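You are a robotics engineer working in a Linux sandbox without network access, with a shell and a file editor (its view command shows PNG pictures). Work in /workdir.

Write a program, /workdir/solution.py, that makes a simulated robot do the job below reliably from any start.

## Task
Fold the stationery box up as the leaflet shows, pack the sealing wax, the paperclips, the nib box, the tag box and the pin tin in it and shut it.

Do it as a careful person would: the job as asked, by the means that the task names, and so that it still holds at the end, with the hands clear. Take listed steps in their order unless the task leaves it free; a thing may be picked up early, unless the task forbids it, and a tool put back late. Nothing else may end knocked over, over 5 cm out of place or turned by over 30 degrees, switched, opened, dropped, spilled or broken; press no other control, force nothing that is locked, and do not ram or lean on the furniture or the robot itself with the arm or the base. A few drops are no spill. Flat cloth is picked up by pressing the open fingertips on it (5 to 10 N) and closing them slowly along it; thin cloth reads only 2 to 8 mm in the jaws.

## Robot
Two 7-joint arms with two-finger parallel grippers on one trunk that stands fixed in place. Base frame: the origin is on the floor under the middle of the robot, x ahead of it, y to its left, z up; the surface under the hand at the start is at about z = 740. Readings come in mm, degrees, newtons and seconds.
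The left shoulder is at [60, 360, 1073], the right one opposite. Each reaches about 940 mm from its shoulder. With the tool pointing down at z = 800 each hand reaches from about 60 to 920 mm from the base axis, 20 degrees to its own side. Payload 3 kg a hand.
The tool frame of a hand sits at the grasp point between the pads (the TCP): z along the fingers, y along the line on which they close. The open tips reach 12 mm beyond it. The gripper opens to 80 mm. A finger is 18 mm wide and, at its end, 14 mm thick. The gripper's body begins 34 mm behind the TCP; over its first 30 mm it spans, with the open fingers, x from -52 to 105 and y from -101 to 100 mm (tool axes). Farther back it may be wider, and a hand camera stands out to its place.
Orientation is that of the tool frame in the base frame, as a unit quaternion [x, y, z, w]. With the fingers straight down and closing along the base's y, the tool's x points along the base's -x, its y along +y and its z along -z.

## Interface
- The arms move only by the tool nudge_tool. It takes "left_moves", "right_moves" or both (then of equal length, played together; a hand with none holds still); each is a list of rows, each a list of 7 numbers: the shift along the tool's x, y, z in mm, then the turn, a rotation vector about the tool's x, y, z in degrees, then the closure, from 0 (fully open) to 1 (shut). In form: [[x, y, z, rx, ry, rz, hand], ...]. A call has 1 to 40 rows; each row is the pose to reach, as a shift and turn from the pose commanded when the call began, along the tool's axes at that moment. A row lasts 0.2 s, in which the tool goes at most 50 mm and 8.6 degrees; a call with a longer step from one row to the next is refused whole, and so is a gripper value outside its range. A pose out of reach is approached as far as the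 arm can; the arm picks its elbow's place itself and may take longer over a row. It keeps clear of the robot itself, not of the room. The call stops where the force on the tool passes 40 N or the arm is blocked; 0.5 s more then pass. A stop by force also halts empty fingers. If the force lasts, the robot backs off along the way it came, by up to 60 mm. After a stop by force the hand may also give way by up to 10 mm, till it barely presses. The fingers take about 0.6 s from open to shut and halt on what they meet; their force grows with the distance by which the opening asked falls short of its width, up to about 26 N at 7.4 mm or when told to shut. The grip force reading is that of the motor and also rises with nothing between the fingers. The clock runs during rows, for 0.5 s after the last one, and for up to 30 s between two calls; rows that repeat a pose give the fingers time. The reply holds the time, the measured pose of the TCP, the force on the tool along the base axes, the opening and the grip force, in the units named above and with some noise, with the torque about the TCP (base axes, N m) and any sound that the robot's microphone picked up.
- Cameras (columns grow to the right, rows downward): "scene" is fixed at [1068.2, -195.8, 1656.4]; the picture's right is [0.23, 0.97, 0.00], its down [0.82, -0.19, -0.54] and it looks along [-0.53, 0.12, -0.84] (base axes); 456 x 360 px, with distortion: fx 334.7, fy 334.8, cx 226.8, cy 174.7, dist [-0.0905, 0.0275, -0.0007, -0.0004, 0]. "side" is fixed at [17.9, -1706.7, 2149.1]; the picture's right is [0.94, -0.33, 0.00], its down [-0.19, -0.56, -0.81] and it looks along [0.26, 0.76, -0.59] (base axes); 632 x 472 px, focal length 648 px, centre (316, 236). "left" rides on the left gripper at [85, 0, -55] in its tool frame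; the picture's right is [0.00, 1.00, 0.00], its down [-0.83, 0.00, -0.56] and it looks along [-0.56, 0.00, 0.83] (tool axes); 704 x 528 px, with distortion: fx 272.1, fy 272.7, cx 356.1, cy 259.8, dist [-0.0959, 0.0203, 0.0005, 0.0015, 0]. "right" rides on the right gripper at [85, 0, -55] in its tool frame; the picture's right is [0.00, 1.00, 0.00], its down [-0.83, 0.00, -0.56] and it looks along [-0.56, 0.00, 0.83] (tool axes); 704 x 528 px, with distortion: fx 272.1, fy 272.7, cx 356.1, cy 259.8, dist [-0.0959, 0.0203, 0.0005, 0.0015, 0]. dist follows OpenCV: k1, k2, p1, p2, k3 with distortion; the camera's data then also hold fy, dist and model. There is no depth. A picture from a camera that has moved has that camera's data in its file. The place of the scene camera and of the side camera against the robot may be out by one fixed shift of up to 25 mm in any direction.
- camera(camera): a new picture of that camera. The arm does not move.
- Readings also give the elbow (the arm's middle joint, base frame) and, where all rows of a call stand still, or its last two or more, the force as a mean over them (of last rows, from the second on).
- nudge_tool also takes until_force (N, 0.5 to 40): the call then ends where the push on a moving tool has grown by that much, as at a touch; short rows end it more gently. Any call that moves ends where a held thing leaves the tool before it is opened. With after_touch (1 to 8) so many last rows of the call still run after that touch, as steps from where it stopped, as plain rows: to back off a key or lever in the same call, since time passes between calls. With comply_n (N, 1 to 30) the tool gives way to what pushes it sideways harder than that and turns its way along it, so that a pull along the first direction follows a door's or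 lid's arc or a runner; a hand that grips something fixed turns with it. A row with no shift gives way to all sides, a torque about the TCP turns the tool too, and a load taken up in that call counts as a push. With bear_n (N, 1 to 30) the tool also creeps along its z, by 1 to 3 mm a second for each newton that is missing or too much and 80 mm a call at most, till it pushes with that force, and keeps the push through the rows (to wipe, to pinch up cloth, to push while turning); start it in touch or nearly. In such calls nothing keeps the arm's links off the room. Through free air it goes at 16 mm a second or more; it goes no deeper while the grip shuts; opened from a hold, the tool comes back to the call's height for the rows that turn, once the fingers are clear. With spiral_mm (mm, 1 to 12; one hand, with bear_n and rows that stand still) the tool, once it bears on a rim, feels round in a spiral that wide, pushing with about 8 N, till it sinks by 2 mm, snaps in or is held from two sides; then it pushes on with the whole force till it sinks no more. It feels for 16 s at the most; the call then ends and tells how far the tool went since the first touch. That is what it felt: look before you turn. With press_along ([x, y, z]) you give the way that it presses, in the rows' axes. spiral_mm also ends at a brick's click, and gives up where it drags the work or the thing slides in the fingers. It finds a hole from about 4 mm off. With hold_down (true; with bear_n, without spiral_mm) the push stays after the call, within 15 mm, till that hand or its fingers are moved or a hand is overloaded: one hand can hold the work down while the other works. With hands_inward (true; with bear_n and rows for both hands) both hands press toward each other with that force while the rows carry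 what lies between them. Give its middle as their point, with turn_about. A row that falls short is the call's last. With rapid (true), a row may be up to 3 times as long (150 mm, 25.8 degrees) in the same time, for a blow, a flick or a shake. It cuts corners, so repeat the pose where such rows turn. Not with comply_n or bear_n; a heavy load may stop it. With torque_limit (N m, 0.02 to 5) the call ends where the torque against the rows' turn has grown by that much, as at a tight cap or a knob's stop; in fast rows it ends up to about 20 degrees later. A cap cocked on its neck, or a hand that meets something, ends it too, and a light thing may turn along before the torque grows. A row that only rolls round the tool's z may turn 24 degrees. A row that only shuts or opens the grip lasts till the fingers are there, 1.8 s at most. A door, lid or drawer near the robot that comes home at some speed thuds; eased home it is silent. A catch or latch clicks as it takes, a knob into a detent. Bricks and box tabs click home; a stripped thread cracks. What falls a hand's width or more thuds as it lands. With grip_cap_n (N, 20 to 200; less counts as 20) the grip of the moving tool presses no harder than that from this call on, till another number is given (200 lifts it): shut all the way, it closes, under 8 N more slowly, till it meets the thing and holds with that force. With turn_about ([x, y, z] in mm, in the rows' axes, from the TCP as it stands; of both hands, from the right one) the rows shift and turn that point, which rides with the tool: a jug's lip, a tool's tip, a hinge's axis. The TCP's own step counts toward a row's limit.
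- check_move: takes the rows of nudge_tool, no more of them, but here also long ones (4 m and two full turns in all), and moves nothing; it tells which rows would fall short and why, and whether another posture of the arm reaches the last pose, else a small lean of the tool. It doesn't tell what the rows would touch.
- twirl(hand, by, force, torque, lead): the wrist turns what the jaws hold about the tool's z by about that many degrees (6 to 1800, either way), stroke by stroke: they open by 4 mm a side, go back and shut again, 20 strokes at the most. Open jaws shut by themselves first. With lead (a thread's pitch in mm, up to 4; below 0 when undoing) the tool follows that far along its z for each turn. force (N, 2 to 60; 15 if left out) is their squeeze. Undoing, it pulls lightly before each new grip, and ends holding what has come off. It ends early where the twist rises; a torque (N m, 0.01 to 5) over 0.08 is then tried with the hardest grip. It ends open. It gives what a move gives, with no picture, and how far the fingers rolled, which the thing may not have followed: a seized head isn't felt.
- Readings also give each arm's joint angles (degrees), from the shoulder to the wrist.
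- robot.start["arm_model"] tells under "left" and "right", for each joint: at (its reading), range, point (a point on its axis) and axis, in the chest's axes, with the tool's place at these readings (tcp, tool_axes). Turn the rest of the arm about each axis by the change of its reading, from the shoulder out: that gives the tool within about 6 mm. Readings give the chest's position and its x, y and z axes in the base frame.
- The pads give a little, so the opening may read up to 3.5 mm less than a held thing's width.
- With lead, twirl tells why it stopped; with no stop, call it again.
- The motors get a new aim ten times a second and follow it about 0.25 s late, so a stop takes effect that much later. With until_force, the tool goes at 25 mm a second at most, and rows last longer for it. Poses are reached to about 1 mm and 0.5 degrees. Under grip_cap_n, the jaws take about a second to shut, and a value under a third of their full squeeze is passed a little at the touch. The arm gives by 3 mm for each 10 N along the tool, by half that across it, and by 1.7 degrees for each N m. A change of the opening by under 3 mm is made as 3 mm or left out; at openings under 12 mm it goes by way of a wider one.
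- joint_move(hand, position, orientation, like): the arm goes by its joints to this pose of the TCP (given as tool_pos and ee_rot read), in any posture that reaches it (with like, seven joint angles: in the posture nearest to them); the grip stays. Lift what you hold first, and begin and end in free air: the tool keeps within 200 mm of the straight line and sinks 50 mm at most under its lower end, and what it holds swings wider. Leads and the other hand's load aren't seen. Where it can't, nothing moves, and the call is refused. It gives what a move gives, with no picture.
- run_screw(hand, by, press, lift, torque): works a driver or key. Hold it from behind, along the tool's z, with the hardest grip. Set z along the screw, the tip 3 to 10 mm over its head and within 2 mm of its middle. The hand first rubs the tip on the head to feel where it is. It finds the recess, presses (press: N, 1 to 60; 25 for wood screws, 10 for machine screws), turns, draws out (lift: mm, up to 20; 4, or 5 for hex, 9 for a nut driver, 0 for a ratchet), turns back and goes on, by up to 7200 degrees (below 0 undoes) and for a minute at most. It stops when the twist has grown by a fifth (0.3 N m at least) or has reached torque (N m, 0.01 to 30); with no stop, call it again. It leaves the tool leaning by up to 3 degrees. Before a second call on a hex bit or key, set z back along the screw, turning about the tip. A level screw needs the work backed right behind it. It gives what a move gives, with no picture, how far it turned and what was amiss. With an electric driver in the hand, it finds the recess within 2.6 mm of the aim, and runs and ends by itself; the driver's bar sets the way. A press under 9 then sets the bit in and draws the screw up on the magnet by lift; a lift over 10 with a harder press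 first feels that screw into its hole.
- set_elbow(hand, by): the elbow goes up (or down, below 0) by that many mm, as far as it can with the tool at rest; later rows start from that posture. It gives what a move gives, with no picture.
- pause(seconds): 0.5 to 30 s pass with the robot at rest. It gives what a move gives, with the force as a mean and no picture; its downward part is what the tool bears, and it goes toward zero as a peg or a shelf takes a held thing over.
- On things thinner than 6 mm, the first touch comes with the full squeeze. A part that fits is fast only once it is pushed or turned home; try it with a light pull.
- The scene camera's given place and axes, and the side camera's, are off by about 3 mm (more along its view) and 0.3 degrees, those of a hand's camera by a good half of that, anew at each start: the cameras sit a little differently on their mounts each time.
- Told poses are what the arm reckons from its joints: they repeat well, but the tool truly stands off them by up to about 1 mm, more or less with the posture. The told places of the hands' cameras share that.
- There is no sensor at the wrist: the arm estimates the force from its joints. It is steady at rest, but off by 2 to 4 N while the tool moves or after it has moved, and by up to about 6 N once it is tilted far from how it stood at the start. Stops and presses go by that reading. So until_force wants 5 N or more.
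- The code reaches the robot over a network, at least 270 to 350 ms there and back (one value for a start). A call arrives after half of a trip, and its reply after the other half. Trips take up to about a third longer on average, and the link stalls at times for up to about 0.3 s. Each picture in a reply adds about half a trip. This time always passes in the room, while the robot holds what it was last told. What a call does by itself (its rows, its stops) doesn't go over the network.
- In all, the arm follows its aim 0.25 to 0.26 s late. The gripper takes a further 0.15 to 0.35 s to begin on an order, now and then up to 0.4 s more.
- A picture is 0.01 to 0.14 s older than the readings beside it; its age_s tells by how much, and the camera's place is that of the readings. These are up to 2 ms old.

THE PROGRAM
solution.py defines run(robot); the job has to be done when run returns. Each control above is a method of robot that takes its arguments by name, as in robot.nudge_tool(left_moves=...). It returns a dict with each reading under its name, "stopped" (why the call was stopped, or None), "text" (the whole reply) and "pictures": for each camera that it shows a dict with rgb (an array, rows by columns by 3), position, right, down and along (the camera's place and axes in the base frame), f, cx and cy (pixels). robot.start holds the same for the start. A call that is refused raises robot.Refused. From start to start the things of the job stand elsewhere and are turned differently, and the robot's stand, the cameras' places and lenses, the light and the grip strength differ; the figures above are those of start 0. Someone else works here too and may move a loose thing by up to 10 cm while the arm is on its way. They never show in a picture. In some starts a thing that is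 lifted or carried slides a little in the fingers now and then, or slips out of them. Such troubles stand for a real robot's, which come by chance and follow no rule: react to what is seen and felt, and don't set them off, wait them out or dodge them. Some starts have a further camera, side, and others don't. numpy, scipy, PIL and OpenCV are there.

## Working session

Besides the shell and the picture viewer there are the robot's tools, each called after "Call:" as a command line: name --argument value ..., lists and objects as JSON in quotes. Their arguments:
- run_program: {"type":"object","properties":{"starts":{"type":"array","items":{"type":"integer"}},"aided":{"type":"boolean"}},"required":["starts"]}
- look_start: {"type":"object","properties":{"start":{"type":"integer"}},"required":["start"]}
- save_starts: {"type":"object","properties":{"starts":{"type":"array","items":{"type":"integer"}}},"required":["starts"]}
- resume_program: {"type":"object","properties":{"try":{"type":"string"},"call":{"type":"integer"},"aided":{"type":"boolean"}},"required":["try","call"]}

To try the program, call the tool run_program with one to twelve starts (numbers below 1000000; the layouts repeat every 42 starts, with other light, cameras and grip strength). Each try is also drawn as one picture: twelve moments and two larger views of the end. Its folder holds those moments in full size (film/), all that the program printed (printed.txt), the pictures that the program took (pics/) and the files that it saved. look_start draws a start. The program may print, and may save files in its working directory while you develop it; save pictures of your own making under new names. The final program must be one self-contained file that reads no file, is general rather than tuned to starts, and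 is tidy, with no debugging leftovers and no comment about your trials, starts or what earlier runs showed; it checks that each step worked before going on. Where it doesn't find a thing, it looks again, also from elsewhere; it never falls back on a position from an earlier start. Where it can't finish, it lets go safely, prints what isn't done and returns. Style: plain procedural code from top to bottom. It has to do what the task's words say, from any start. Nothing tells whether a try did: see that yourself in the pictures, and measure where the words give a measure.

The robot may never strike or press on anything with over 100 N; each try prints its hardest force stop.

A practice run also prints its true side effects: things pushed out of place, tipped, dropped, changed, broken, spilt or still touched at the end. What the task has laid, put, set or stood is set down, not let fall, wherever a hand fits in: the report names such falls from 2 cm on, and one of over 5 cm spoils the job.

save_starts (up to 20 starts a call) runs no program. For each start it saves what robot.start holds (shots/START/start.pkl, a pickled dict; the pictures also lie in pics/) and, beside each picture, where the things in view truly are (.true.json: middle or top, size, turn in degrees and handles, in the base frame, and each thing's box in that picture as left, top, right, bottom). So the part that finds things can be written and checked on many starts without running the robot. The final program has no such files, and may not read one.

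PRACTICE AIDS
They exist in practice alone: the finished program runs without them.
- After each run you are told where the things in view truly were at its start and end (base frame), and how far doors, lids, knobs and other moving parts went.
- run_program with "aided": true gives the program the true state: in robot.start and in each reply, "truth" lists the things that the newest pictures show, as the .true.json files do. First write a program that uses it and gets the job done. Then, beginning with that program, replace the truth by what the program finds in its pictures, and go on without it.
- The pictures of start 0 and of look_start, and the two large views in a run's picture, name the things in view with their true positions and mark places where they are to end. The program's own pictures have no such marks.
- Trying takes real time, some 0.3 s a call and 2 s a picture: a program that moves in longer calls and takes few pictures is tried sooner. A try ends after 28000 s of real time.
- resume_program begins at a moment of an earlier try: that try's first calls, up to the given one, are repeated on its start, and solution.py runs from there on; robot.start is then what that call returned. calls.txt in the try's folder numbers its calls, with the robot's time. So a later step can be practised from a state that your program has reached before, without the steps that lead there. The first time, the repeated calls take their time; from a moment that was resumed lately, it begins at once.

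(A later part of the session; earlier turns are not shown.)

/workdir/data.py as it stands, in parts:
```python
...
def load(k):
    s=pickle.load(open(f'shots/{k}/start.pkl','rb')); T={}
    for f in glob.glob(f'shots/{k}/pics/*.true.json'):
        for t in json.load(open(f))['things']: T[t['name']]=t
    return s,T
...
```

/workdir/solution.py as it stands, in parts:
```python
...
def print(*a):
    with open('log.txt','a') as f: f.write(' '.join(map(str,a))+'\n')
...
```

```bash
cd /workdir && for d in 065_start0 067_start0 068_start0 069_start0 070_start0 071_start0; do echo "### $d"; cat runs/$d/log.txt | cut -c1-200; done; ls runs | tail -20; cat packopt.py | head -60
```

```text
### 065_start0
498.1 hold 8 | r [0.3 -77.6 52.3] F[-2.5 -3.0 15.3] w80.0 | @565,-39,-11 fw=90 iw=99 lfp=99 llw=91 ls=89 rlw=91 rs=89 wt=80
512.6 ear -1.0 1.0 | l [-72.1 66.7 14.5] F[1.9 1.9 4.5] | @565,-39,-11 fw=90 iw=99 lbe=155 llw=131 ls=89 rfe=90 rs=89 wt=80
516.3 released | @565,-39,-11 fw=90 iw=99 lbe=91 llw=91 ls=89 rfe=90 rs=89 wt=80
531.1 ear 1.0 1.0 | l [70.3 65.6 14.6] F[-0.7 1.6 5.4] | @565,-39,-11 fw=90 iw=99 lbe=91 ls=89 rbe=150 rlw=130 rs=89 wt=80
534.8 released | @565,-39,-11 fw=90 iw=99 lbe=91 ls=89 rbe=88 rlw=91 rs=89 wt=80
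551.5 hold 8 | r [0.3 40.1 5.1] F[-3.6 -5.4 16.9] w80.0 | @566,-39,-11 fw=90 iw=99 lbe=91 lfp=99 llw=91 ls=89 rbe=88 rs=89
556.3 pinch | l [-92.5 237.8 15.0] F[1.6 1.2 1.3] w2.9 | r [-0.4 40.3 5.1] F[-3.0 -4.3 16.6] w80.0 | @566,-39,-11 fw=90 iw=99 lbe=91 lfp=99 llw=90 ls=89 rbe=88 rs=89
558.0 5 8 | l [-92.9 231.9 42.6] F[3.7 1.9 -3.7] w2.9 | r [-0.2 40.5 5.1] F[-2.4 -2.8 16.1] w80.0 | @566,-38,-10 bw=10 fw=90 iw=99 lbe=91 lfp=99 llw=89 ls=89 rbe=88 rs=89
560.0 15 15 | l [-92.9 213.4 78.9] F[-0.1 4.6 -1.2] w2.9 | r [-0.2 40.5 5.1] F[-2.7 -4.3 17.1] w80.0 | @567,-38,-10 bw=21 fw=90 iw=99 l=6 lbe=91 lfp=99 llw=89 ls=89 rbe=88 rs=89
562.2 28 18 | l [-93.1 187.0 109.6] F[2.6 3.5 -0.5] w2.9 | r [-0.2 40.5 5.1] F[-2.3 -3.2 15.8] w80.0 | @567,-38,-10 bw=36 fw=90 iw=99 l=6 lbe=91 lfp=99 llw=89 ls=89 rbe=88 rs=89
564.1 40 18 | l [-93.0 161.1 128.6] F[2.6 4.9 1.1] w2.9 | r [-0.1 40.5 5.1] F[-1.8 -3.0 15.8] w80.0 | @567,-38,-10 bw=48 fw=90 iw=99 l=5 lbe=91 lfp=99 llw=89 ls=89 rbe=88 rs=89
571.6 back | l [-92.3 204.2 91.3] F[1.9 -3.9 0.8] w2.9 | r [0.3 41.1 4.9] F[-1.4 -2.3 15.8] w80.0 | @567,-38,-10 bw=25 fw=90 iw=99 l=9 lbe=91 lfp=99 llw=90 ls=89 rbe=88 rs=89
573.7 open | l [-92.9 204.8 91.8] F[-0.1 -0.7 0.0] w32.0 | r [0.3 41.2 4.9] F[-1.0 -2.1 16.0] w80.0 | @567,-38,-10 bw=17 fw=90 iw=99 l=1 lbe=91 lfp=99 llw=89 ls=89 rbe=88 rs=89
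576.5 off | l [-93.0 204.9 187.9] F[-1.1 0.7 0.5] w32.0 | r [0.4 41.3 4.9] F[-0.9 -1.9 15.9] w80.0 | @567,-38,-10 bw=17 fw=90 iw=99 lbe=91 lfp=99 llw=89 ls=89 rbe=88 rs=89 wt=80
   seen scene @567,-38,-11 bw=17 fw=90 iw=99 lbe=91 llw=89 ls=89 rbe=88 rs=89 wt=80
### 067_start0
587.6 pinch | r [-96.8 -46.1 31.9] F[2.5 -0.3 -1.9] w2.9 | @567,-39,-11 bw=17 fw=90 iw=99 lbe=91 lfe=90 lfp=99 ls=90 rs=89 wt=80
591.6 14 1 | l [-0.3 290.9 49.6] F[0.1 1.6 0.4] | @567,-38,-10 fw=90 iw=99 l=1 lbe=91 lfe=90 lfp=99 ls=90 rlw=91 wt=80
593.2 20 2 | l [0.9 266.3 66.8] F[1.3 3.4 1.5] | @566,-40,-11 fw=90 iw=99 l=2 lfe=90 lfp=99 llw=89 ls=90 rlw=91 wt=80
595.4 30 8 | l [1.4 239.1 104.5] F[2.7 10.8 6.9] | @566,-41,-11 fw=90 iw=99 l=11 lfe=90 lfp=99 llw=89 ls=90 rlw=91 wt=80
597.7 45 12 | l [1.2 197.7 142.7] F[2.6 6.3 5.2] | @566,-41,-11 fw=90 iw=99 l=19 lfe=90 lfp=99 llw=89 ls=90 rlw=91 wt=80
600.0 60 15 | l [0.0 148.4 164.8] F[0.6 2.8 -0.2] | @566,-39,-11 fw=90 iw=99 l=24 lfe=90 lfp=99 llw=89 ls=90 rlw=91 wt=80
602.5 75 20 | l [-0.5 91.6 174.0] F[0.2 2.1 1.1] | @566,-39,-11 fw=90 iw=99 l=23 lfe=90 lfp=99 llw=89 ls=90 rlw=91 wt=80
605.0 88 28 | l [-0.3 33.6 167.8] F[0.7 2.2 0.9] | @566,-39,-11 fw=90 iw=99 l=25 lfe=90 lfp=99 llw=89 ls=90 rlw=91 wt=80
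606.9 90 40 | l [-0.7 4.1 150.0] F[-0.1 2.2 1.5] | @566,-39,-11 fw=90 iw=99 l=39 lfe=90 lfp=99 llw=89 ls=90 rlw=91 wt=80
612.5 left | l [-0.8 3.9 150.3] F[0.3 1.6 1.7] | @565,-43,-11 bw=90 fw=90 iw=99 l=38 lfp=99 llw=89 rbe=90 rlw=91 wt=80
615.1 90 55 | l [-0.9 -20.5 124.8] F[0.5 1.3 1.7] | @563,-49,-11 bw=90 fw=90 iw=99 l=52 lfp=99 llw=89 rlw=91 rs=89 wt=80
617.2 90 65 | l [-0.2 -31.0 105.5] F[0.0 0.3 3.5] | @563,-50,-11 fw=90 iw=99 l=62 lfe=90 lfp=99 llw=89 rlw=91 rs=89 wt=80
619.1 90 72 | l [-1.0 -37.7 90.5] F[0.4 0.1 4.0] | @562,-52,-11 fw=90 iw=99 l=70 lfe=90 lfp=99 llw=89 rlw=91 rs=89 wt=80
620.8 90 78 | l [-0.9 -40.8 77.9] F[0.2 0.7 2.9] | @562,-52,-11 fw=90 iw=99 l=76 lfe=90 lfp=99 llw=89 rlw=91 rs=89 wt=80
622.5 90 84 | l [-0.9 -43.8 64.3] F[0.5 1.1 2.8] | @562,-53,-11 fw=90 iw=99 l=83 lfe=90 lfp=99 llw=89 rlw=91 rs=89 wt=80
624.2 90 90 | l [-0.5 -44.4 50.9] F[0.8 0.6 2.8] | @563,-52,-11 fw=90 iw=99 l=90 lfe=90 lfp=99 llw=89 rlw=91 rs=89 wt=80
625.7 90 92 | l [-0.6 -44.5 46.1] F[-0.7 0.5 3.9] | @563,-52,-11 fw=90 iw=99 l=92 lfe=90 lfp=99 llw=89 rlw=91 rs=89 wt=80
634.6 dwell | l [-0.6 -44.5 46.1] F[-0.2 0.4 3.8] | @563,-52,-11 fw=90 iw=99 l=92 lfe=90 lfp=99 llw=89 rlw=91 rs=90 wt=80
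636.7 up | l [-0.3 -42.8 74.4] F[0.9 0.1 0.7] | @562,-56,-11 fw=90 iw=99 l=82 lfe=90 lfp=99 llw=89 rlw=91 rs=90 wt=80
639.2 up | l [-0.6 -14.9 146.9] F[1.4 -0.6 0.7] | @562,-57,-11 bw=76 fw=90 iw=99 l=59 lfp=99 llw=89 rlw=91 rs=90 wt=80
   seen scene @562,-57,-11 bw=76 fw=90 iw=99 l=59 lfp=99 llw=89 rlw=91 rs=90 wt=80
### 068_start0
639.5 93 | l [0.2 -44.1 45.8] F[0.1 4.1 8.6] | @559,-66,-12 fw=90 iw=99 l=92 lfe=90 lfp=99 llw=89 rlw=91 rs=90 wt=80
641.3 94 | l [0.2 -44.1 45.7] F[-1.7 4.0 12.4] | @559,-66,-12 fw=90 iw=99 l=92 lfe=90 lfp=99 llw=89 rlw=91 rs=90 wt=80
643.1 95 | l [0.2 -44.1 45.6] F[-3.3 5.1 16.4] | @559,-66,-12 fw=90 iw=99 l=92 lfe=90 lfp=99 llw=89 rlw=91 rs=90 wt=80
644.8 96 | l [0.2 -44.2 45.5] F[-5.0 6.1 20.3] | @559,-66,-12 fw=90 iw=99 l=92 lfe=90 lfp=100 llw=89 rlw=91 rs=90 wt=80
646.5 97 | l [0.3 -44.2 45.4] F[-6.6 7.1 24.3] | @559,-66,-12 fw=90 iw=99 l=92 lfe=90 lfp=100 llw=89 rlw=91 rs=90 wt=80
648.2 98 | l [0.4 -44.3 45.3] F[-5.8 6.0 28.8] | @559,-66,-12 fw=90 iw=99 l=92 lfe=90 lfp=100 llw=89 rlw=91 rs=90 wt=80
651.0 up | l [-0.3 -42.3 73.9] F[0.2 0.5 0.9] | @558,-69,-12 fw=90 iw=99 l=82 lfe=90 lfp=99 llw=89 rlw=91 rs=90 wt=80
655.3 up | l [0.3 -31.8 239.4] F[-0.1 0.1 -0.1] | @557,-71,-12 fw=90 iw=99 l=56 lfe=90 lfp=99 llw=89 rlw=91 rs=90 wt=80
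   seen scene @557,-71,-12 fw=90 iw=99 l=56 lfe=90 lfp=99 llw=89 rlw=91 rs=90 wt=80
### 069_start0
454.5 hold 10 | r [0.9 150.6 4.9] F[-1.0 -3.3 16.7] w80.0 | @565,-39,-11 lbe=66 llw=91 ls=89 rbe=67 rlw=91 rs=89
461.3 push | l [13.9 330.6 3.4] F[-0.4 13.7 2.3] | @565,-39,-11 lbe=66 llw=91 ls=89 rbe=67 rlw=91 rs=89
464.0 lift | l [13.8 321.9 26.7] F[0.9 10.9 2.9] | @565,-40,-11 lbe=66 lfp=36 llw=91 ls=89 rbe=67 rlw=91 rs=89
465.3 released | @565,-40,-11 lbe=66 lfp=14 llw=91 ls=89 rbe=67 rlw=91 rs=89
480.9 swing 148 | l [13.8 264.5 21.0] F[1.4 4.2 3.6] | @565,-39,-11 lbe=66 lfp=150 llw=91 ls=89 rbe=67 rlw=91 rs=89
483.4 released | @565,-39,-11 lbe=66 lfp=88 llw=91 ls=89 rbe=67 rlw=91 rs=89
496.4 hold 8 | r [0.6 -77.3 51.9] F[-4.1 -1.1 15.6] w79.7 | @565,-40,-11 fw=90 iw=99 lfp=88 llw=91 ls=89 rlw=91 rs=89 wt=80
511.2 ear -1.0 1.0 | l [-71.0 66.4 15.1] F[1.3 1.6 3.5] | @565,-40,-11 fw=90 iw=99 lbe=153 llw=130 ls=89 rfe=90 rs=89 wt=80
514.9 released | @565,-40,-11 fw=90 iw=99 lbe=90 llw=91 ls=89 rfe=90 rs=89 wt=80
529.6 ear 1.0 1.0 | l [70.9 65.4 15.2] F[-1.5 2.1 4.0] | @565,-40,-11 fw=90 iw=99 lbe=90 ls=89 rbe=152 rlw=130 rs=89 wt=80
533.4 released | @565,-40,-11 fw=90 iw=99 ls=89 rbe=89 rlw=91 rs=89 wt=80
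542.2 pinch | r [-96.6 -46.3 32.2] F[1.7 0.6 -1.5] w2.9 | @565,-40,-11 fw=90 iw=99 lbe=90 ls=90 rbe=89 rlw=91 wt=80
552.1 pinch | l [-91.8 238.0 15.7] F[-0.3 1.0 1.7] w2.9 | r [-96.6 -46.4 32.1] F[1.8 -0.1 -1.0] w2.9 | @565,-40,-11 fw=90 iw=99 lbe=90 lfp=88 llw=90 ls=90 wt=80
557.3 up | l [-91.7 160.9 129.1] F[0.0 4.8 0.6] w2.9 | r [-96.8 -47.3 32.1] F[1.7 -3.0 -0.2] w2.9 | @565,-41,-11 bw=47 fw=90 iw=99 l=6 lbe=90 lfp=88 llw=90 ls=90 wt=80
566.8 open | l [-92.0 205.3 92.5] F[0.2 -0.9 1.3] w32.0 | r [-97.1 -46.1 31.9] F[1.7 -0.1 -2.0] w2.9 | @564,-39,-10 bw=17 fw=90 iw=99 l=2 lbe=90 lfp=88 llw=90 ls=90 wt=80
576.4 14 1 | l [0.5 291.4 49.7] F[-0.6 2.5 0.1] | @564,-39,-10 fw=90 iw=99 l=2 lbe=90 lfp=88 llw=90 ls=90 rlw=91 wt=80
578.1 20 2 | l [0.1 269.6 67.5] F[0.7 4.3 1.2] | @564,-40,-11 fw=90 iw=99 l=3 lbe=90 lfp=88 llw=90 ls=90 rlw=91 wt=80
580.2 30 8 | l [0.4 242.7 107.7] F[0.4 1.3 -0.7] | @564,-40,-11 fw=90 iw=99 l=7 lbe=90 lfp=88 llw=90 ls=90 rlw=91 wt=80
582.8 45 12 | l [-0.3 198.9 144.8] F[0.2 3.4 0.3] | @564,-40,-11 fw=90 iw=99 l=12 lbe=90 lfp=88 llw=90 ls=90 rlw=91 wt=80
585.2 60 15 | l [-0.0 149.2 164.7] F[0.3 3.4 -0.6] | @564,-40,-11 fw=90 iw=99 l=19 lbe=90 lfp=88 llw=90 ls=90 rlw=91 wt=80
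587.8 75 20 | l [-0.4 92.4 173.9] F[0.9 2.9 1.1] | @564,-40,-11 fw=90 iw=99 l=18 lbe=90 lfp=88 llw=90 ls=90 rlw=91 wt=80
590.2 88 28 | l [-0.2 45.3 145.6] F[0.8 3.8 1.4] | @564,-40,-11 fw=90 iw=99 l=24 lbe=90 lfp=88 llw=90 ls=90 rlw=91 wt=80
592.2 90 42 | l [-0.4 34.2 110.6] F[0.6 1.8 2.7] | @564,-40,-11 bw=90 fw=90 iw=99 l=41 lfp=88 llw=90 ls=90 rlw=91 wt=80
597.2 left | l [-0.4 34.5 110.2] F[0.5 1.8 1.8] | @563,-43,-11 bw=90 fw=90 iw=99 l=39 lbe=90 lfp=88 llw=90 rlw=91 wt=80
599.7 63 | l [-0.5 16.6 87.3] F[0.0 2.0 3.9] | @563,-44,-11 bw=90 fw=90 iw=99 l=59 lbe=90 lfp=88 llw=90 rlw=91 wt=80
604.1 horn | l [-0.6 21.5 87.5] F[0.9 1.1 3.0] | r [-0.0 -78.4 58.5] F[2.8 -0.8 -1.5] | @563,-46,-11 bw=90 fw=90 iw=99 l=59 lbe=90 lfp=88 llw=90 rlw=91 wt=80
606.8 horn | l [-0.7 21.6 87.6] F[1.9 1.2 2.8] | r [-0.1 -78.2 52.9] F[-2.0 -1.2 13.6] | @563,-46,-11 bw=90 fw=90 iw=99 l=59 lbe=90 lfp=88 llw=90 rlw=91 wt=80
608.9 66 | l [-0.6 14.9 83.9] F[1.2 2.2 2.5] | r [-0.0 -78.2 52.9] F[-1.6 -1.1 13.6] | @563,-46,-11 bw=90 fw=90 iw=99 l=63 lbe=90 lfp=88 llw=90 rlw=91 wt=80
610.5 69 | l [-0.3 13.3 80.9] F[0.2 3.0 5.0] | r [-0.0 -78.3 52.9] F[-1.9 -1.5 13.3] | @563,-46,-11 bw=90 fw=90 iw=99 l=66 lbe=90 lfp=88 llw=90 rlw=91 wt=80
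612.2 72 | l [-0.1 12.0 77.9] F[-0.5 3.4 8.5] | r [-0.0 -78.3 52.9] F[-1.5 -1.4 13.1] | @563,-46,-11 bw=90 fw=90 iw=99 l=68 lbe=90 lfp=94 llw=90 rlw=91 wt=80
613.8 74 | l [-0.1 9.8 72.4] F[1.8 1.4 1.9] | r [1.9 -80.3 51.7] F[3.0 -5.8 8.7] | @563,-46,-11 bw=90 fw=91 iw=99 l=73 lbe=90 lfp=101 llw=90 rlw=91 wt=80
615.2 76 | l [-0.4 9.6 69.8] F[0.3 -0.2 2.6] | r [1.2 -79.8 51.1] F[2.5 -4.6 9.1] | @563,-44,-11 bw=90 fw=90 iw=99 l=76 lfp=98 llw=90 rbe=90 rlw=91 wt=80
616.7 78 | l [-0.2 8.7 66.7] F[0.2 0.6 3.9] | r [1.2 -79.8 51.1] F[2.7 -4.2 8.9] | @563,-44,-11 bw=90 fw=90 iw=99 l=79 lfp=98 llw=90 rbe=90 rlw=91 wt=80
618.3 80 | l [-0.3 7.9 64.4] F[1.3 2.3 2.7] | r [1.3 -79.9 51.1] F[2.7 -4.5 8.8] | @563,-44,-11 bw=90 fw=90 iw=99 l=81 lfp=97 llw=90 rbe=90 rlw=91 wt=80
623.3 horn off | l [-0.3 7.5 64.2] F[-0.9 -0.2 2.2] | @562,-44,-11 bw=89 fw=90 iw=99 l=83 lbe=90 lfp=94 llw=90 rlw=91 wt=80
625.2 84 | l [0.4 5.9 57.2] F[0.3 2.0 3.2] | @563,-45,-11 bw=90 fw=90 iw=99 l=88 lfp=92 llw=90 ls=90 rlw=91 wt=80
626.9 88 | l [0.1 5.5 51.2] F[-0.4 -0.1 4.5] | @563,-45,-11 bw=90 fw=90 iw=99 l=92 lfp=88 llw=90 ls=90 rlw=91 wt=80
628.7 91 | l [0.1 5.5 51.0] F[-4.0 1.3 13.5] | @563,-45,-11 bw=90 fw=90 iw=99 l=92 lfp=88 llw=90 ls=90 rlw=91 wt=80
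630.5 94 | l [0.2 5.1 50.8] F[-7.0 1.9 21.9] | @563,-45,-11 bw=90 fw=90 iw=99 l=92 lfp=88 llw=90 ls=90 rlw=91 wt=80
632.2 97 | l [0.3 5.0 50.7] F[-10.6 1.7 32.5] | @563,-45,-11 bw=90 fw=90 iw=99 l=92 lfp=88 llw=90 ls=90 rlw=91 wt=80
638.1 dwell | l [1.0 5.0 50.8] F[-9.3 1.3 32.0] | @564,-45,-11 bw=90 fw=90 iw=99 l=92 lfp=88 llw=90 ls=90 rlw=91 wt=80
640.8 up | l [-0.5 7.2 62.5] F[0.6 0.2 -0.4] | @563,-45,-11 bw=87 fw=90 iw=99 l=88 lbe=89 lfp=90 llw=90 rlw=91 wt=80
642.6 up | l [-0.3 20.4 92.6] F[1.2 0.3 -1.4] | @563,-45,-11 bw=87 fw=90 iw=99 l=88 lbe=89 lfp=90 llw=90 rlw=91 wt=80
   seen scene @563,-45,-11 bw=87 fw=90 iw=99 l=88 lbe=89 lfp=90 llw=90 rlw=91 wt=80
### 070_start0
454.5 hold 10 | r [0.4 150.7 4.9] F[-3.1 -3.9 17.2] w80.0 | @565,-39,-11 iw=99 lbe=66 llw=91 ls=89 rbe=67 rlw=91 rs=89
461.3 push | l [13.9 330.5 3.3] F[-0.6 13.0 1.2] | @565,-40,-11 lbe=66 llw=91 ls=89 rbe=67 rlw=91 rs=89
464.0 lift | l [13.5 321.6 26.6] F[0.7 10.4 1.9] | @565,-40,-11 lbe=66 lfp=36 llw=91 ls=89 rbe=67 rlw=91 rs=89
465.3 released | @565,-40,-11 lbe=66 lfp=13 llw=91 ls=89 rbe=67 rlw=91 rs=89
480.4 swing 133 | l [14.3 270.0 27.7] F[0.9 3.5 4.4] | @565,-40,-11 lbe=66 lfp=133 llw=91 ls=89 rbe=67 rlw=91 rs=89
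482.9 released | @565,-40,-11 lbe=66 lfp=78 llw=91 ls=89 rbe=67 rlw=91 rs=89
496.1 hold 8 | r [0.2 -77.3 52.4] F[-3.7 -0.9 15.3] w80.0 | @565,-40,-11 fw=90 iw=99 lfp=78 llw=91 ls=89 rlw=91 rs=89 wt=80
510.7 ear -1.0 1.0 | l [-70.9 66.2 15.2] F[2.4 2.6 5.1] | @565,-40,-11 fw=90 iw=99 lbe=152 llw=130 ls=89 rfe=90 rs=89 wt=80
514.4 released | @565,-40,-11 fw=90 iw=99 lbe=90 llw=91 ls=89 rfe=90 rs=89 wt=80
   ! 518.1 ['stopped in row 12 (left hand): the force on the tool passed its limit at 40 N (the readings are from after the stop)']
     left elbow [349.0, 318.1, 1220.0] q [2.1, 49.5, 22.1, 94.0, 5.7, 42.5, 2.1]
     right elbow [272.0, -317.0, 1318.0] q [3.5, 27.4, 21.0, 132.4, 12.4, 13.9, -69.5]
518.1 ABORT | l [81.1 129.6 29.4] F[1.7 1.0 1.6] | r [0.3 -76.7 52.8] F[0.1 -0.2 1.4] w80.0 | @565,-40,-11 fw=90 iw=99 ls=89 rbe=67 rlw=89 rs=89 wt=80
### 071_start0
454.5 hold 10 | r [0.4 150.7 4.9] F[-3.1 -3.9 17.2] w80.0 | @565,-39,-11 iw=99 lbe=66 llw=91 ls=89 rbe=67 rlw=91 rs=89
461.3 push | l [13.9 330.5 3.3] F[-0.6 13.0 1.2] | @565,-40,-11 lbe=66 llw=91 ls=89 rbe=67 rlw=91 rs=89
464.0 lift | l [13.5 321.6 26.6] F[0.7 10.4 1.9] | @565,-40,-11 lbe=66 lfp=36 llw=91 ls=89 rbe=67 rlw=91 rs=89
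465.3 released | @565,-40,-11 lbe=66 lfp=13 llw=91 ls=89 rbe=67 rlw=91 rs=89
480.4 swing 133 | l [14.3 270.0 27.7] F[0.9 3.5 4.4] | @565,-40,-11 lbe=66 lfp=133 llw=91 ls=89 rbe=67 rlw=91 rs=89
482.9 released | @565,-40,-11 lbe=66 lfp=78 llw=91 ls=89 rbe=67 rlw=91 rs=89
496.1 hold 8 | r [0.2 -77.3 52.4] F[-3.7 -0.9 15.3] w80.0 | @565,-40,-11 fw=90 iw=99 lfp=78 llw=91 ls=89 rlw=91 rs=89 wt=80
510.7 ear -1.0 1.0 | l [-71.7 66.0 14.2] F[2.5 1.9 0.8] | @565,-40,-11 fw=90 iw=99 lbe=154 llw=82 ls=89 rfe=90 rs=89 wt=80
514.4 released | @565,-40,-11 fw=90 iw=99 lbe=90 llw=82 ls=89 rfe=90 rs=89 wt=80
529.0 ear 1.0 1.0 | l [71.1 66.5 14.5] F[0.4 1.6 0.2] | @565,-40,-11 fw=90 iw=99 lbe=90 ls=89 rbe=150 rlw=82 rs=89 wt=80
532.7 released | @566,-40,-11 fw=90 iw=99 ls=89 rbe=88 rlw=82 rs=89 wt=80
541.3 pinch | r [-96.7 -45.6 31.9] F[3.7 -0.4 -1.2] w2.9 | @565,-40,-11 fw=90 iw=99 lbe=90 ls=90 rbe=88 rlw=82 rs=89 wt=80
551.1 pinch | l [-92.1 237.3 15.9] F[1.0 1.5 1.1] w2.9 | r [-96.9 -46.0 32.0] F[4.3 -1.0 -1.3] w2.9 | @565,-40,-11 fw=90 iw=99 lbe=90 lfp=77 llw=90 ls=90 wt=80
556.1 up | l [-91.7 160.3 129.1] F[0.1 4.7 -0.3] w2.9 | r [-96.5 -47.1 32.2] F[2.8 -5.2 -1.3] w2.9 | @565,-42,-11 bw=48 fw=90 iw=99 l=6 lbe=90 lfp=77 llw=90 ls=90 wt=80
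565.7 open | l [-92.2 204.5 92.0] F[0.9 -0.6 1.6] w32.0 | r [-96.6 -45.8 32.2] F[1.8 -1.7 -1.8] w2.9 | @565,-40,-11 bw=17 fw=90 iw=99 l=2 lbe=90 lfp=77 llw=90 ls=90 wt=80
575.5 14 1 | l [-0.4 291.4 50.2] F[-0.1 1.5 -0.9] | @564,-40,-11 fw=90 iw=99 l=2 lbe=90 lfp=77 llw=90 ls=90 rlw=82 wt=80
577.2 20 2 | l [0.6 269.8 67.7] F[1.2 2.5 0.4] | @564,-41,-11 fw=90 iw=99 l=4 lbe=90 lfp=77 llw=90 ls=90 rlw=82 wt=80
579.3 30 8 | l [-0.2 242.8 107.2] F[0.3 1.9 -0.3] | @564,-40,-11 fw=90 iw=99 l=7 lbe=90 lfp=77 llw=90 ls=90 rlw=82 wt=80
581.9 45 12 | l [-0.3 198.9 144.7] F[1.2 4.5 1.7] | @564,-41,-11 fw=90 iw=99 l=12 lbe=90 lfp=77 llw=90 ls=90 rlw=82 wt=80
584.2 60 15 | l [-0.4 148.6 164.9] F[-0.3 3.2 -1.0] | @564,-40,-11 fw=90 iw=99 l=19 lbe=90 lfp=77 llw=90 ls=90 rlw=82 wt=80
586.7 75 20 | l [0.3 92.6 174.0] F[0.1 1.8 1.1] | @564,-40,-11 fw=90 iw=99 l=18 lbe=90 lfp=77 llw=90 ls=90 rlw=82 wt=80
589.0 88 28 | l [-0.1 44.8 146.1] F[0.2 2.8 1.9] | @564,-41,-11 fw=90 iw=99 l=24 lbe=90 lfp=77 llw=90 ls=90 rlw=82 wt=80
591.3 90 44 | l [0.0 42.3 99.5] F[0.5 1.7 8.0] | @564,-41,-11 bw=90 fw=90 iw=99 l=42 lfp=77 llw=90 ls=90 rlw=82 wt=80
596.3 left | l [-0.2 42.1 97.1] F[0.8 0.2 0.5] | @551,-189,-8 fw=90 iw=99 l=21 lbe=90 lfp=77 llw=89 ls=90 rlw=83 wt=80
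599.5 72 | l [0.5 24.3 69.4] F[0.4 1.2 1.9] | @551,-190,-8 bw=51 fw=90 iw=99 l=21 lbe=90 lfp=77 llw=89 ls=90 wt=80
604.4 tuck 90 | l [-5.7 174.7 69.4] F[0.5 0.5 1.5] | r [0.2 -81.7 72.0] F[2.1 -1.2 -1.3] | @550,-192,-8 bw=51 fw=90 iw=99 l=21 lbe=90 lfp=77 llw=89 rlw=83 wt=80
605.9 tuck 100 | l [-5.6 174.8 69.4] F[0.4 0.5 1.6] | r [-0.6 -77.1 70.9] F[2.3 -0.3 -1.6] | @550,-192,-8 bw=51 fw=90 iw=99 l=21 lbe=90 lfp=77 llw=89 rlw=83 wt=80
607.5 tuck 108 | l [-5.6 174.7 69.4] F[0.5 0.5 1.5] | r [0.0 -73.3 69.9] F[2.5 0.0 -0.1] | @550,-192,-8 bw=51 fw=90 iw=99 l=21 lbe=90 lfp=77 llw=89 rlw=83 wt=80
624.6 74 | l [-0.7 23.1 65.4] F[0.2 1.1 0.6] | r [0.2 -75.3 62.5] F[2.6 -0.2 -1.2] | @540,-290,-8 bw=68 fw=90 iw=99 l=25 lbe=90 llw=89 ls=90 rbe=88 wt=80
626.3 77 | l [-0.8 22.3 62.0] F[0.4 1.1 0.3] | r [0.4 -76.5 56.2] F[2.1 0.1 -1.8] | @540,-290,-8 bw=68 fw=90 iw=99 l=25 lbe=90 ls=90 rbe=88 rs=89 wt=80
627.8 80 | l [-0.7 21.5 58.6] F[0.8 0.4 1.2] | r [0.2 -76.3 55.0] F[1.8 -0.5 -1.4] | @540,-291,-8 bw=68 fw=90 iw=99 l=25 lbe=90 ls=90 rbe=88 rs=89 wt=80
632.2 horn off | l [-0.6 21.5 58.7] F[-0.4 -0.1 1.6] | @539,-293,-8 bw=67 fw=90 iw=99 l=25 lbe=90 llw=89 rbe=88 rlw=83 wt=80
634.1 86 | l [-0.2 20.2 51.8] F[1.1 0.8 2.3] | @538,-296,-7 bw=67 fw=90 iw=99 l=25 lbe=90 llw=89 rbe=88 rlw=83 wt=80
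636.0 91 | l [0.1 20.2 46.0] F[-0.5 1.4 1.1] | @538,-296,-7 bw=67 fw=90 iw=99 l=25 lbe=90 llw=89 rbe=88 rlw=83 wt=80
638.0 97 | l [0.3 20.8 39.1] F[1.0 0.4 1.3] | @538,-296,-7 bw=67 fw=90 iw=99 l=25 lbe=90 llw=89 ls=90 rbe=88 wt=80
643.9 dwell | l [0.3 20.8 39.2] F[0.9 0.4 1.3] | @538,-296,-7 bw=67 fw=90 iw=99 l=25 lbe=90 llw=89 ls=90 rbe=88 wt=80
646.1 up | l [-0.6 21.6 59.9] F[-0.4 2.8 -1.7] | @537,-298,-7 bw=65 fw=90 iw=99 l=25 lbe=90 llw=89 rbe=88 rlw=83 wt=80
647.8 up | l [-0.2 40.8 93.6] F[0.4 0.4 -0.2] | @537,-299,-7 bw=59 fw=90 iw=99 l=24 lfp=77 llw=89 ls=90 rlw=83 wt=80
   seen scene @537,-299,-7 bw=59 fw=90 iw=99 l=24 lfp=77 llw=89 ls=90 rlw=83 wt=80
062_start0
063_start0
064_start0
065_start0
066_start0
067_start0
068_start0
069_start0
070_start0
071_start0
072_start103
072_start106
072_start107
072_start112
072_start122
072_start124
072_start85
072_start87
072_start91
072_start99
import numpy as np,itertools,sys,time
from scipy.optimize import linprog
N=['wax','clips','tin','nib','tag']; SZ=[(90,40),(60,40),(44,44),(55,36),(70,38)]
from scipy.optimize import milp,LinearConstraint,Bounds
def solve(ax,lg,order):
    # ax: closing axis 0/1, lg: grip across long side
    half=[];fing=[]
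    for i in range(5):
        g,o=(SZ[i] if lg[i] else SZ[i][::-1]); h=[0,0];h[ax[i]]=g/2;h[1-ax[i]]=o/2;half.append(h)
        f=[9,9];f[ax[i]]=g/2+20;fing.append(f)
    pairs=[(i,j,half[i],half[j]) for i in range(5) for j in range(i)]+[(order[a],order[b],fing[order[a]],half[order[b]]) for a in range(5) for b in range(a)]
    n=11+4*len(pairs);A=[];lo=[]
    def row(d,l):
        r=np.zeros(n)
        for k,v in d: r[k]+=v
        A.append(r);lo.append(l)
    for p,(i,j,a,b) in enumerate(pairs):
        for k,(c,s) in enumerate(((0,1),(0,-1),(1,1),(1,-1))): row([(2*i+c,s),(2*j+c,-s),(10,-1),(11+4*p+k,-300)],a[c]+b[c]-300)
        row([(11+4*p+k,1) for k in range(4)],1)
    lb=np.zeros(n);ub=np.ones(n);lb[10]=1;ub[10]=20
    for i in range(5):
        lb[2*i]=-83+half[i][0];ub[2*i]=83-half[i][0];lb[2*i+1]=-61+half[i][1];ub[2*i+1]=65-half[i][1]
        c=ax[i];e=half[i][c]+27
        row([(2*i+c,1),(10,-1)],(-95,-73.4)[c]+e);row([(2*i+c,-1),(10,-1)],-(95,76.7)[c]+e)
        if c==1: ub[2*i+1]=min(ub[2*i+1],22)
    cc=np.zeros(n);cc[10]=-1
    r=milp(cc,constraints=LinearConstraint(np.array(A),lo,np.inf),bounds=Bounds(lb,ub),integrality=np.arange(n)>10)
    return (r.x[10],r.x[:10].reshape(5,2)) if r.x is not None else (-1,None)
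rng=np.random.default_rng(int(sys.argv[1]));t=time.time();res={};cur=None;cv=-1
while time.time()-t<150:
    if cur is None or rng.random()<.1: c=(tuple(rng.integers(0,2,5)),(0,rng.integers(2),0,rng.integers(2),0),tuple(rng.permutation(5)))
    else:
        a,l,o=map(list,cur);k=rng.integers(3)
        if k==0: a[rng.integers(5)]^=1
        elif k==1: l[rng.choice([1,3])]^=1
        else: i,j=rng.choice(5,2);o[i],o[j]=o[j],o[i]
        c=(tuple(a),tuple(l),tuple(o))
    if c not in res: res[c]=solve(*c)
    v=res[c][0]
    if v>0 and v>cv-rng.exponential(.7): cur,cv=c,v
print(len(res))
seen=set()
for c,(v,x) in sorted(res.items(),key=lambda k:-k[1][0]):
    if v<0 or c[:2] in seen or len(seen)>4: continue
    seen.add(c[:2]);print(round(v,1),[(N[i],'XY'[c[0][i]]+'sl'[c[1][i]],*x[i].round(1).tolist()) for i in c[2]])
```

View /workdir/start0/pics/000_scene.png

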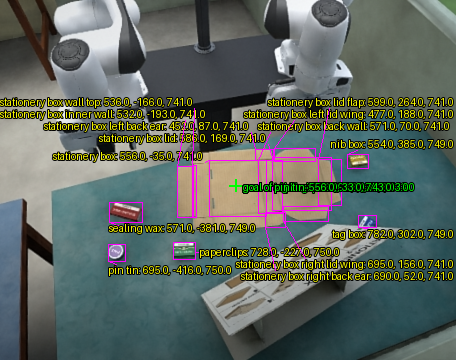

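```bash
cd /workdir && python3 -c "
from data import *
s,T=load(0)
for k,v in T.items(): print(k,{a:b for a,b in v.items() if a not in('name','box')})
print([k for k in s])
print(s['arm_model'])
"; cat solution.py | tail -30
```

```text
stationery box {'centre': [556.0, -35.0, 741.0], 'size': [193.0, 163.0, 3.0], 'yaw': -8.0, 'tilt': 0, 'foot_top_z': [740.0, 743.0]}
sealing wax {'centre': [571.0, -381.0, 749.0], 'size': [90.0, 40.0, 18.0], 'yaw': -118.0, 'tilt': 0, 'foot_top_z': [740.0, 758.0]}
stationery box inside {'top': [556.0, -33.0, 743.0], 'size': [166.0, 126.0], 'yaw': -8.0}
paperclips {'centre': [728.0, -227.0, 750.0], 'size': [60.0, 40.0, 20.0], 'yaw': -100.0, 'tilt': 0, 'foot_top_z': [740.0, 760.0]}
nib box {'centre': [554.0, 385.0, 749.0], 'size': [55.0, 36.0, 18.0], 'yaw': 87.0, 'tilt': 0, 'foot_top_z': [740.0, 758.0]}
tag box {'centre': [782.0, 302.0, 749.0], 'size': [70.0, 38.0, 18.0], 'yaw': -51.0, 'tilt': 0, 'foot_top_z': [740.0, 758.0]}
pin tin {'centre': [695.0, -416.0, 750.0], 'size': [44.0, 44.0, 20.0], 'yaw': -120.0, 'tilt': 0, 'foot_top_z': [740.0, 760.0]}
stationery box lid {'centre': [586.0, 169.0, 741.0], 'moves': 'turns', 'axis': [0.99, -0.15, 0.0], 'pivot': [574.0, 94.0, 741.0], 'now': 0.0, 'shut_open': [90.0, 0.0]}
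stationery box back wall {'centre': [571.0, 70.0, 741.0], 'moves': 'turns', 'axis': [0.99, -0.15, 0.0], 'pivot': [567.0, 46.0, 741.0], 'now': -0.0, 'shut_open': [90.0, 0.0]}
stationery box left lid wing {'centre': [477.0, 188.0, 741.0], 'handles': [[465.0, 201.0, 741.0]], 'moves': 'turns', 'axis': [0.15, 0.99, 0.0], 'pivot': [494.0, 183.0, 741.0], 'now': 0.0, 'shut_open': [90.0, 0.0]}
stationery box left back ear {'centre': [452.0, 87.0, 741.0], 'handles': [[464.0, 106.0, 741.0]], 'moves': 'turns', 'axis': [0.99, -0.15, 0.0], 'pivot': [447.0, 60.0, 741.0], 'now': 0.0, 'shut_open': [90.0, 0.0]}
stationery box inner wall {'centre': [532.0, -193.0, 741.0], 'handles': [[530.0, -209.0, 741.0]], 'moves': 'turns', 'axis': [-0.99, 0.15, 0.0], 'pivot': [536.0, -170.0, 741.0], 'now': 0.0, 'shut_open': [90.0, 0.0]}
stationery box lid flap {'centre': [599.0, 264.0, 741.0], 'handles': [[601.0, 277.0, 741.0]], 'moves': 'turns', 'axis': [0.99, -0.15, 0.0], 'pivot': [597.0, 245.0, 741.0], 'now': 0.0, 'shut_open': [90.0, 0.0]}
stationery box wall top {'centre': [536.0, -166.0, 741.0], 'moves': 'turns', 'axis': [-0.99, 0.15, 0.0], 'pivot': [537.0, -163.0, 741.0], 'now': -0.0, 'shut_open': [90.0, 0.0]}
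stationery box right lid wing {'centre': [695.0, 156.0, 741.0], 'handles': [[710.0, 165.0, 741.0]], 'moves': 'turns', 'axis': [-0.15, -0.99, 0.0], 'pivot': [677.0, 156.0, 741.0], 'now': 0.0, 'shut_open': [90.0, 0.0]}
stationery box right back ear {'centre': [690.0, 52.0, 741.0], 'handles': [[689.0, 73.0, 741.0]], 'moves': 'turns', 'axis': [0.99, -0.15, 0.0], 'pivot': [687.0, 25.0, 741.0], 'now': 0.0, 'shut_open': [90.0, 0.0]}
['stopped', 'text', 't', 'left_tool_pos', 'left_ee_rot', 'left_force', 'left_moment', 'left_grip_width', 'left_grip_force', 'left_joint angles', 'left_elbow', 'right_tool_pos', 'right_ee_rot', 'right_force', 'right_moment', 'right_grip_width', 'right_grip_force', 'right_joint angles', 'right_elbow', 'chest position', 'chest axes', 'pictures', 'arm_model']
{'left': {'at': [19.77, 0.38, 4.77, 125.73, 0.1, 53.93, 24.6], 'range': [[-164.0, 164.0], [-99.0, 99.0], [-164.0, 164.0], [6.0, 174.0], [-164.0, 164.0], [-33.0, 179.0], [-209.0, 119.0]], 'point': [[60.0, 360.0, 0.0], [60.0, 360.0, 0.0], [62.0, 359.3, 316.0], [137.0, 325.0, 315.4], [463.4, 175.9, 155.7], [463.4, 175.9, 155.7], [543.3, 139.3, 48.7]], 'axis': [[0.0, 0.0, -1.0], [0.3383, 0.941, 0.0], [-0.0063, 0.0023, -1.0], [0.4153, 0.9097, -0.0006], [-0.7347, 0.3358, 0.5894], [0.4143, 0.9101, -0.002], [0.0016, 0.0015, 1.0]], 'slides': [False, False, False, False, False, False, False], 'tcp': [543.2, 139.1, -51.3], 'tool_axes': [[-1.0, -0.0021, 0.0016], [-0.0021, 1.0, -0.0015], [-0.0016, -0.0015, -1.0]]}, 'right': {'at': [1.46, -8.03, 0.35, 139.06, 0.06, 48.93, 1.78], 'range': [[-164.0, 164.0], [-99.0, 99.0], [-164.0, 164.0], [6.0, 174.0], [-164.0, 164.0], [-33.0, 179.0], [-209.0, 119.0]], 'point': [[60.0, -360.0, 0.0], [60.0, -360.0, 0.0], [15.9, -361.1, 312.9], [97.5, -358.5, 324.4], [441.2, -347.9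, 134.6], [441.2, -347.9, 134.6], [529.2, -345.2, 27.7]], 'axis': [[0.0, 0.0, 1.0], [-0.0254, 0.9997, 0.0], [-0.1396, -0.0036, 0.9902], [-0.0315, 0.9995, -0.0009], [0.754, 0.0232, -0.6564], [-0.0307, 0.9995, 0.0], [0.0007, 0.0, -1.0]], 'slides': [False, False, False, False, False, False, False], 'tcp': [529.3, -345.2, -72.3], 'tool_axes': [[-1.0, 0.0003, -0.0007], [0.0003, 1.0, 0.0], [0.0007, 0.0, -1.0]]}}
    for a in np.linspace(a0,a1,20):
        c,s=cs(a)
        d=inn*s+end*c; n=-inn*c+end*s
        off=corner(R,-end+(-out if a<90 else out)+UP)
        r=np.interp(a,[0,90],[48,44]) if a<90 else np.interp(a,[90,140],[26,30])
        path.append(tip(hinge+16*up+r*d+1.4*n,R,off))
    move({h:fly(h,path[0],1,70)})
    move({h:path},step=10,settle=25); show(f'ear {out[0]} {end[1]}',h)
    move({h:path[-2:k:-2]+[(path[k][0]+55*UP,path[k][1])]},step=20); show('released')
def check(paths):
    args={}
    n=max(len(v) for v in paths.values())
    for h,v in paths.items():
        p0,R0=S['cmd'][h]; v=v+[v[-1]]*(n-len(v))
        args[h+'_moves']=[[*map(float,R0.T@(p-p0)),*map(float,Rot.from_matrix(R0.T@R).as_rotvec(degrees=True)),float(g)] for p,R,g in v]
    return S['robot'].check_move(**args)['text']
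def d2(a): return V(0,-cs(a)[0],cs(a)[1])
def on_inner(fw,bend,r):
    """point of the inner wall's outer face"""
    return V(0,-81.5,1.4)+48.2*d2(fw)+6.7*d2(fw+min(90,.65*bend))+r*d2(fw+bend)+1.4*d2(fw+bend-90)
def main(robot):
    begin(robot); frame(0,0,0)
    for x,y0,y,z,out in((480,60,250,1090,0),(520,0,230,980,0),(600,60,260,1020,1)):
        go({h:[(V(x,y0+s*y,z),attitude(s*EY if out else -EX),0)] for h,s in(('left',1),('right',-1))})
        for h in HANDS: snap(h); print(h,S['r'][h+'_joint angles'],S['r'][h+'_elbow'],S['r'][h+'_tool_pos'])
    for h,like in(('left',[-10,0,25,130,0,50,15]),('right',[-10,0,25,130,0,50,15])):
        s=1 if h=='left' else -1
        r=robot.joint_move(hand=h,position=[520,230*s,980],orientation=[0,1,0,0],like=like)
        print(r['t'],r[h+'_joint angles'],r[h+'_elbow'],r[h+'_tool_pos'],r[h+'_ee_rot'],r['stopped'])
    print(r['text'])
```

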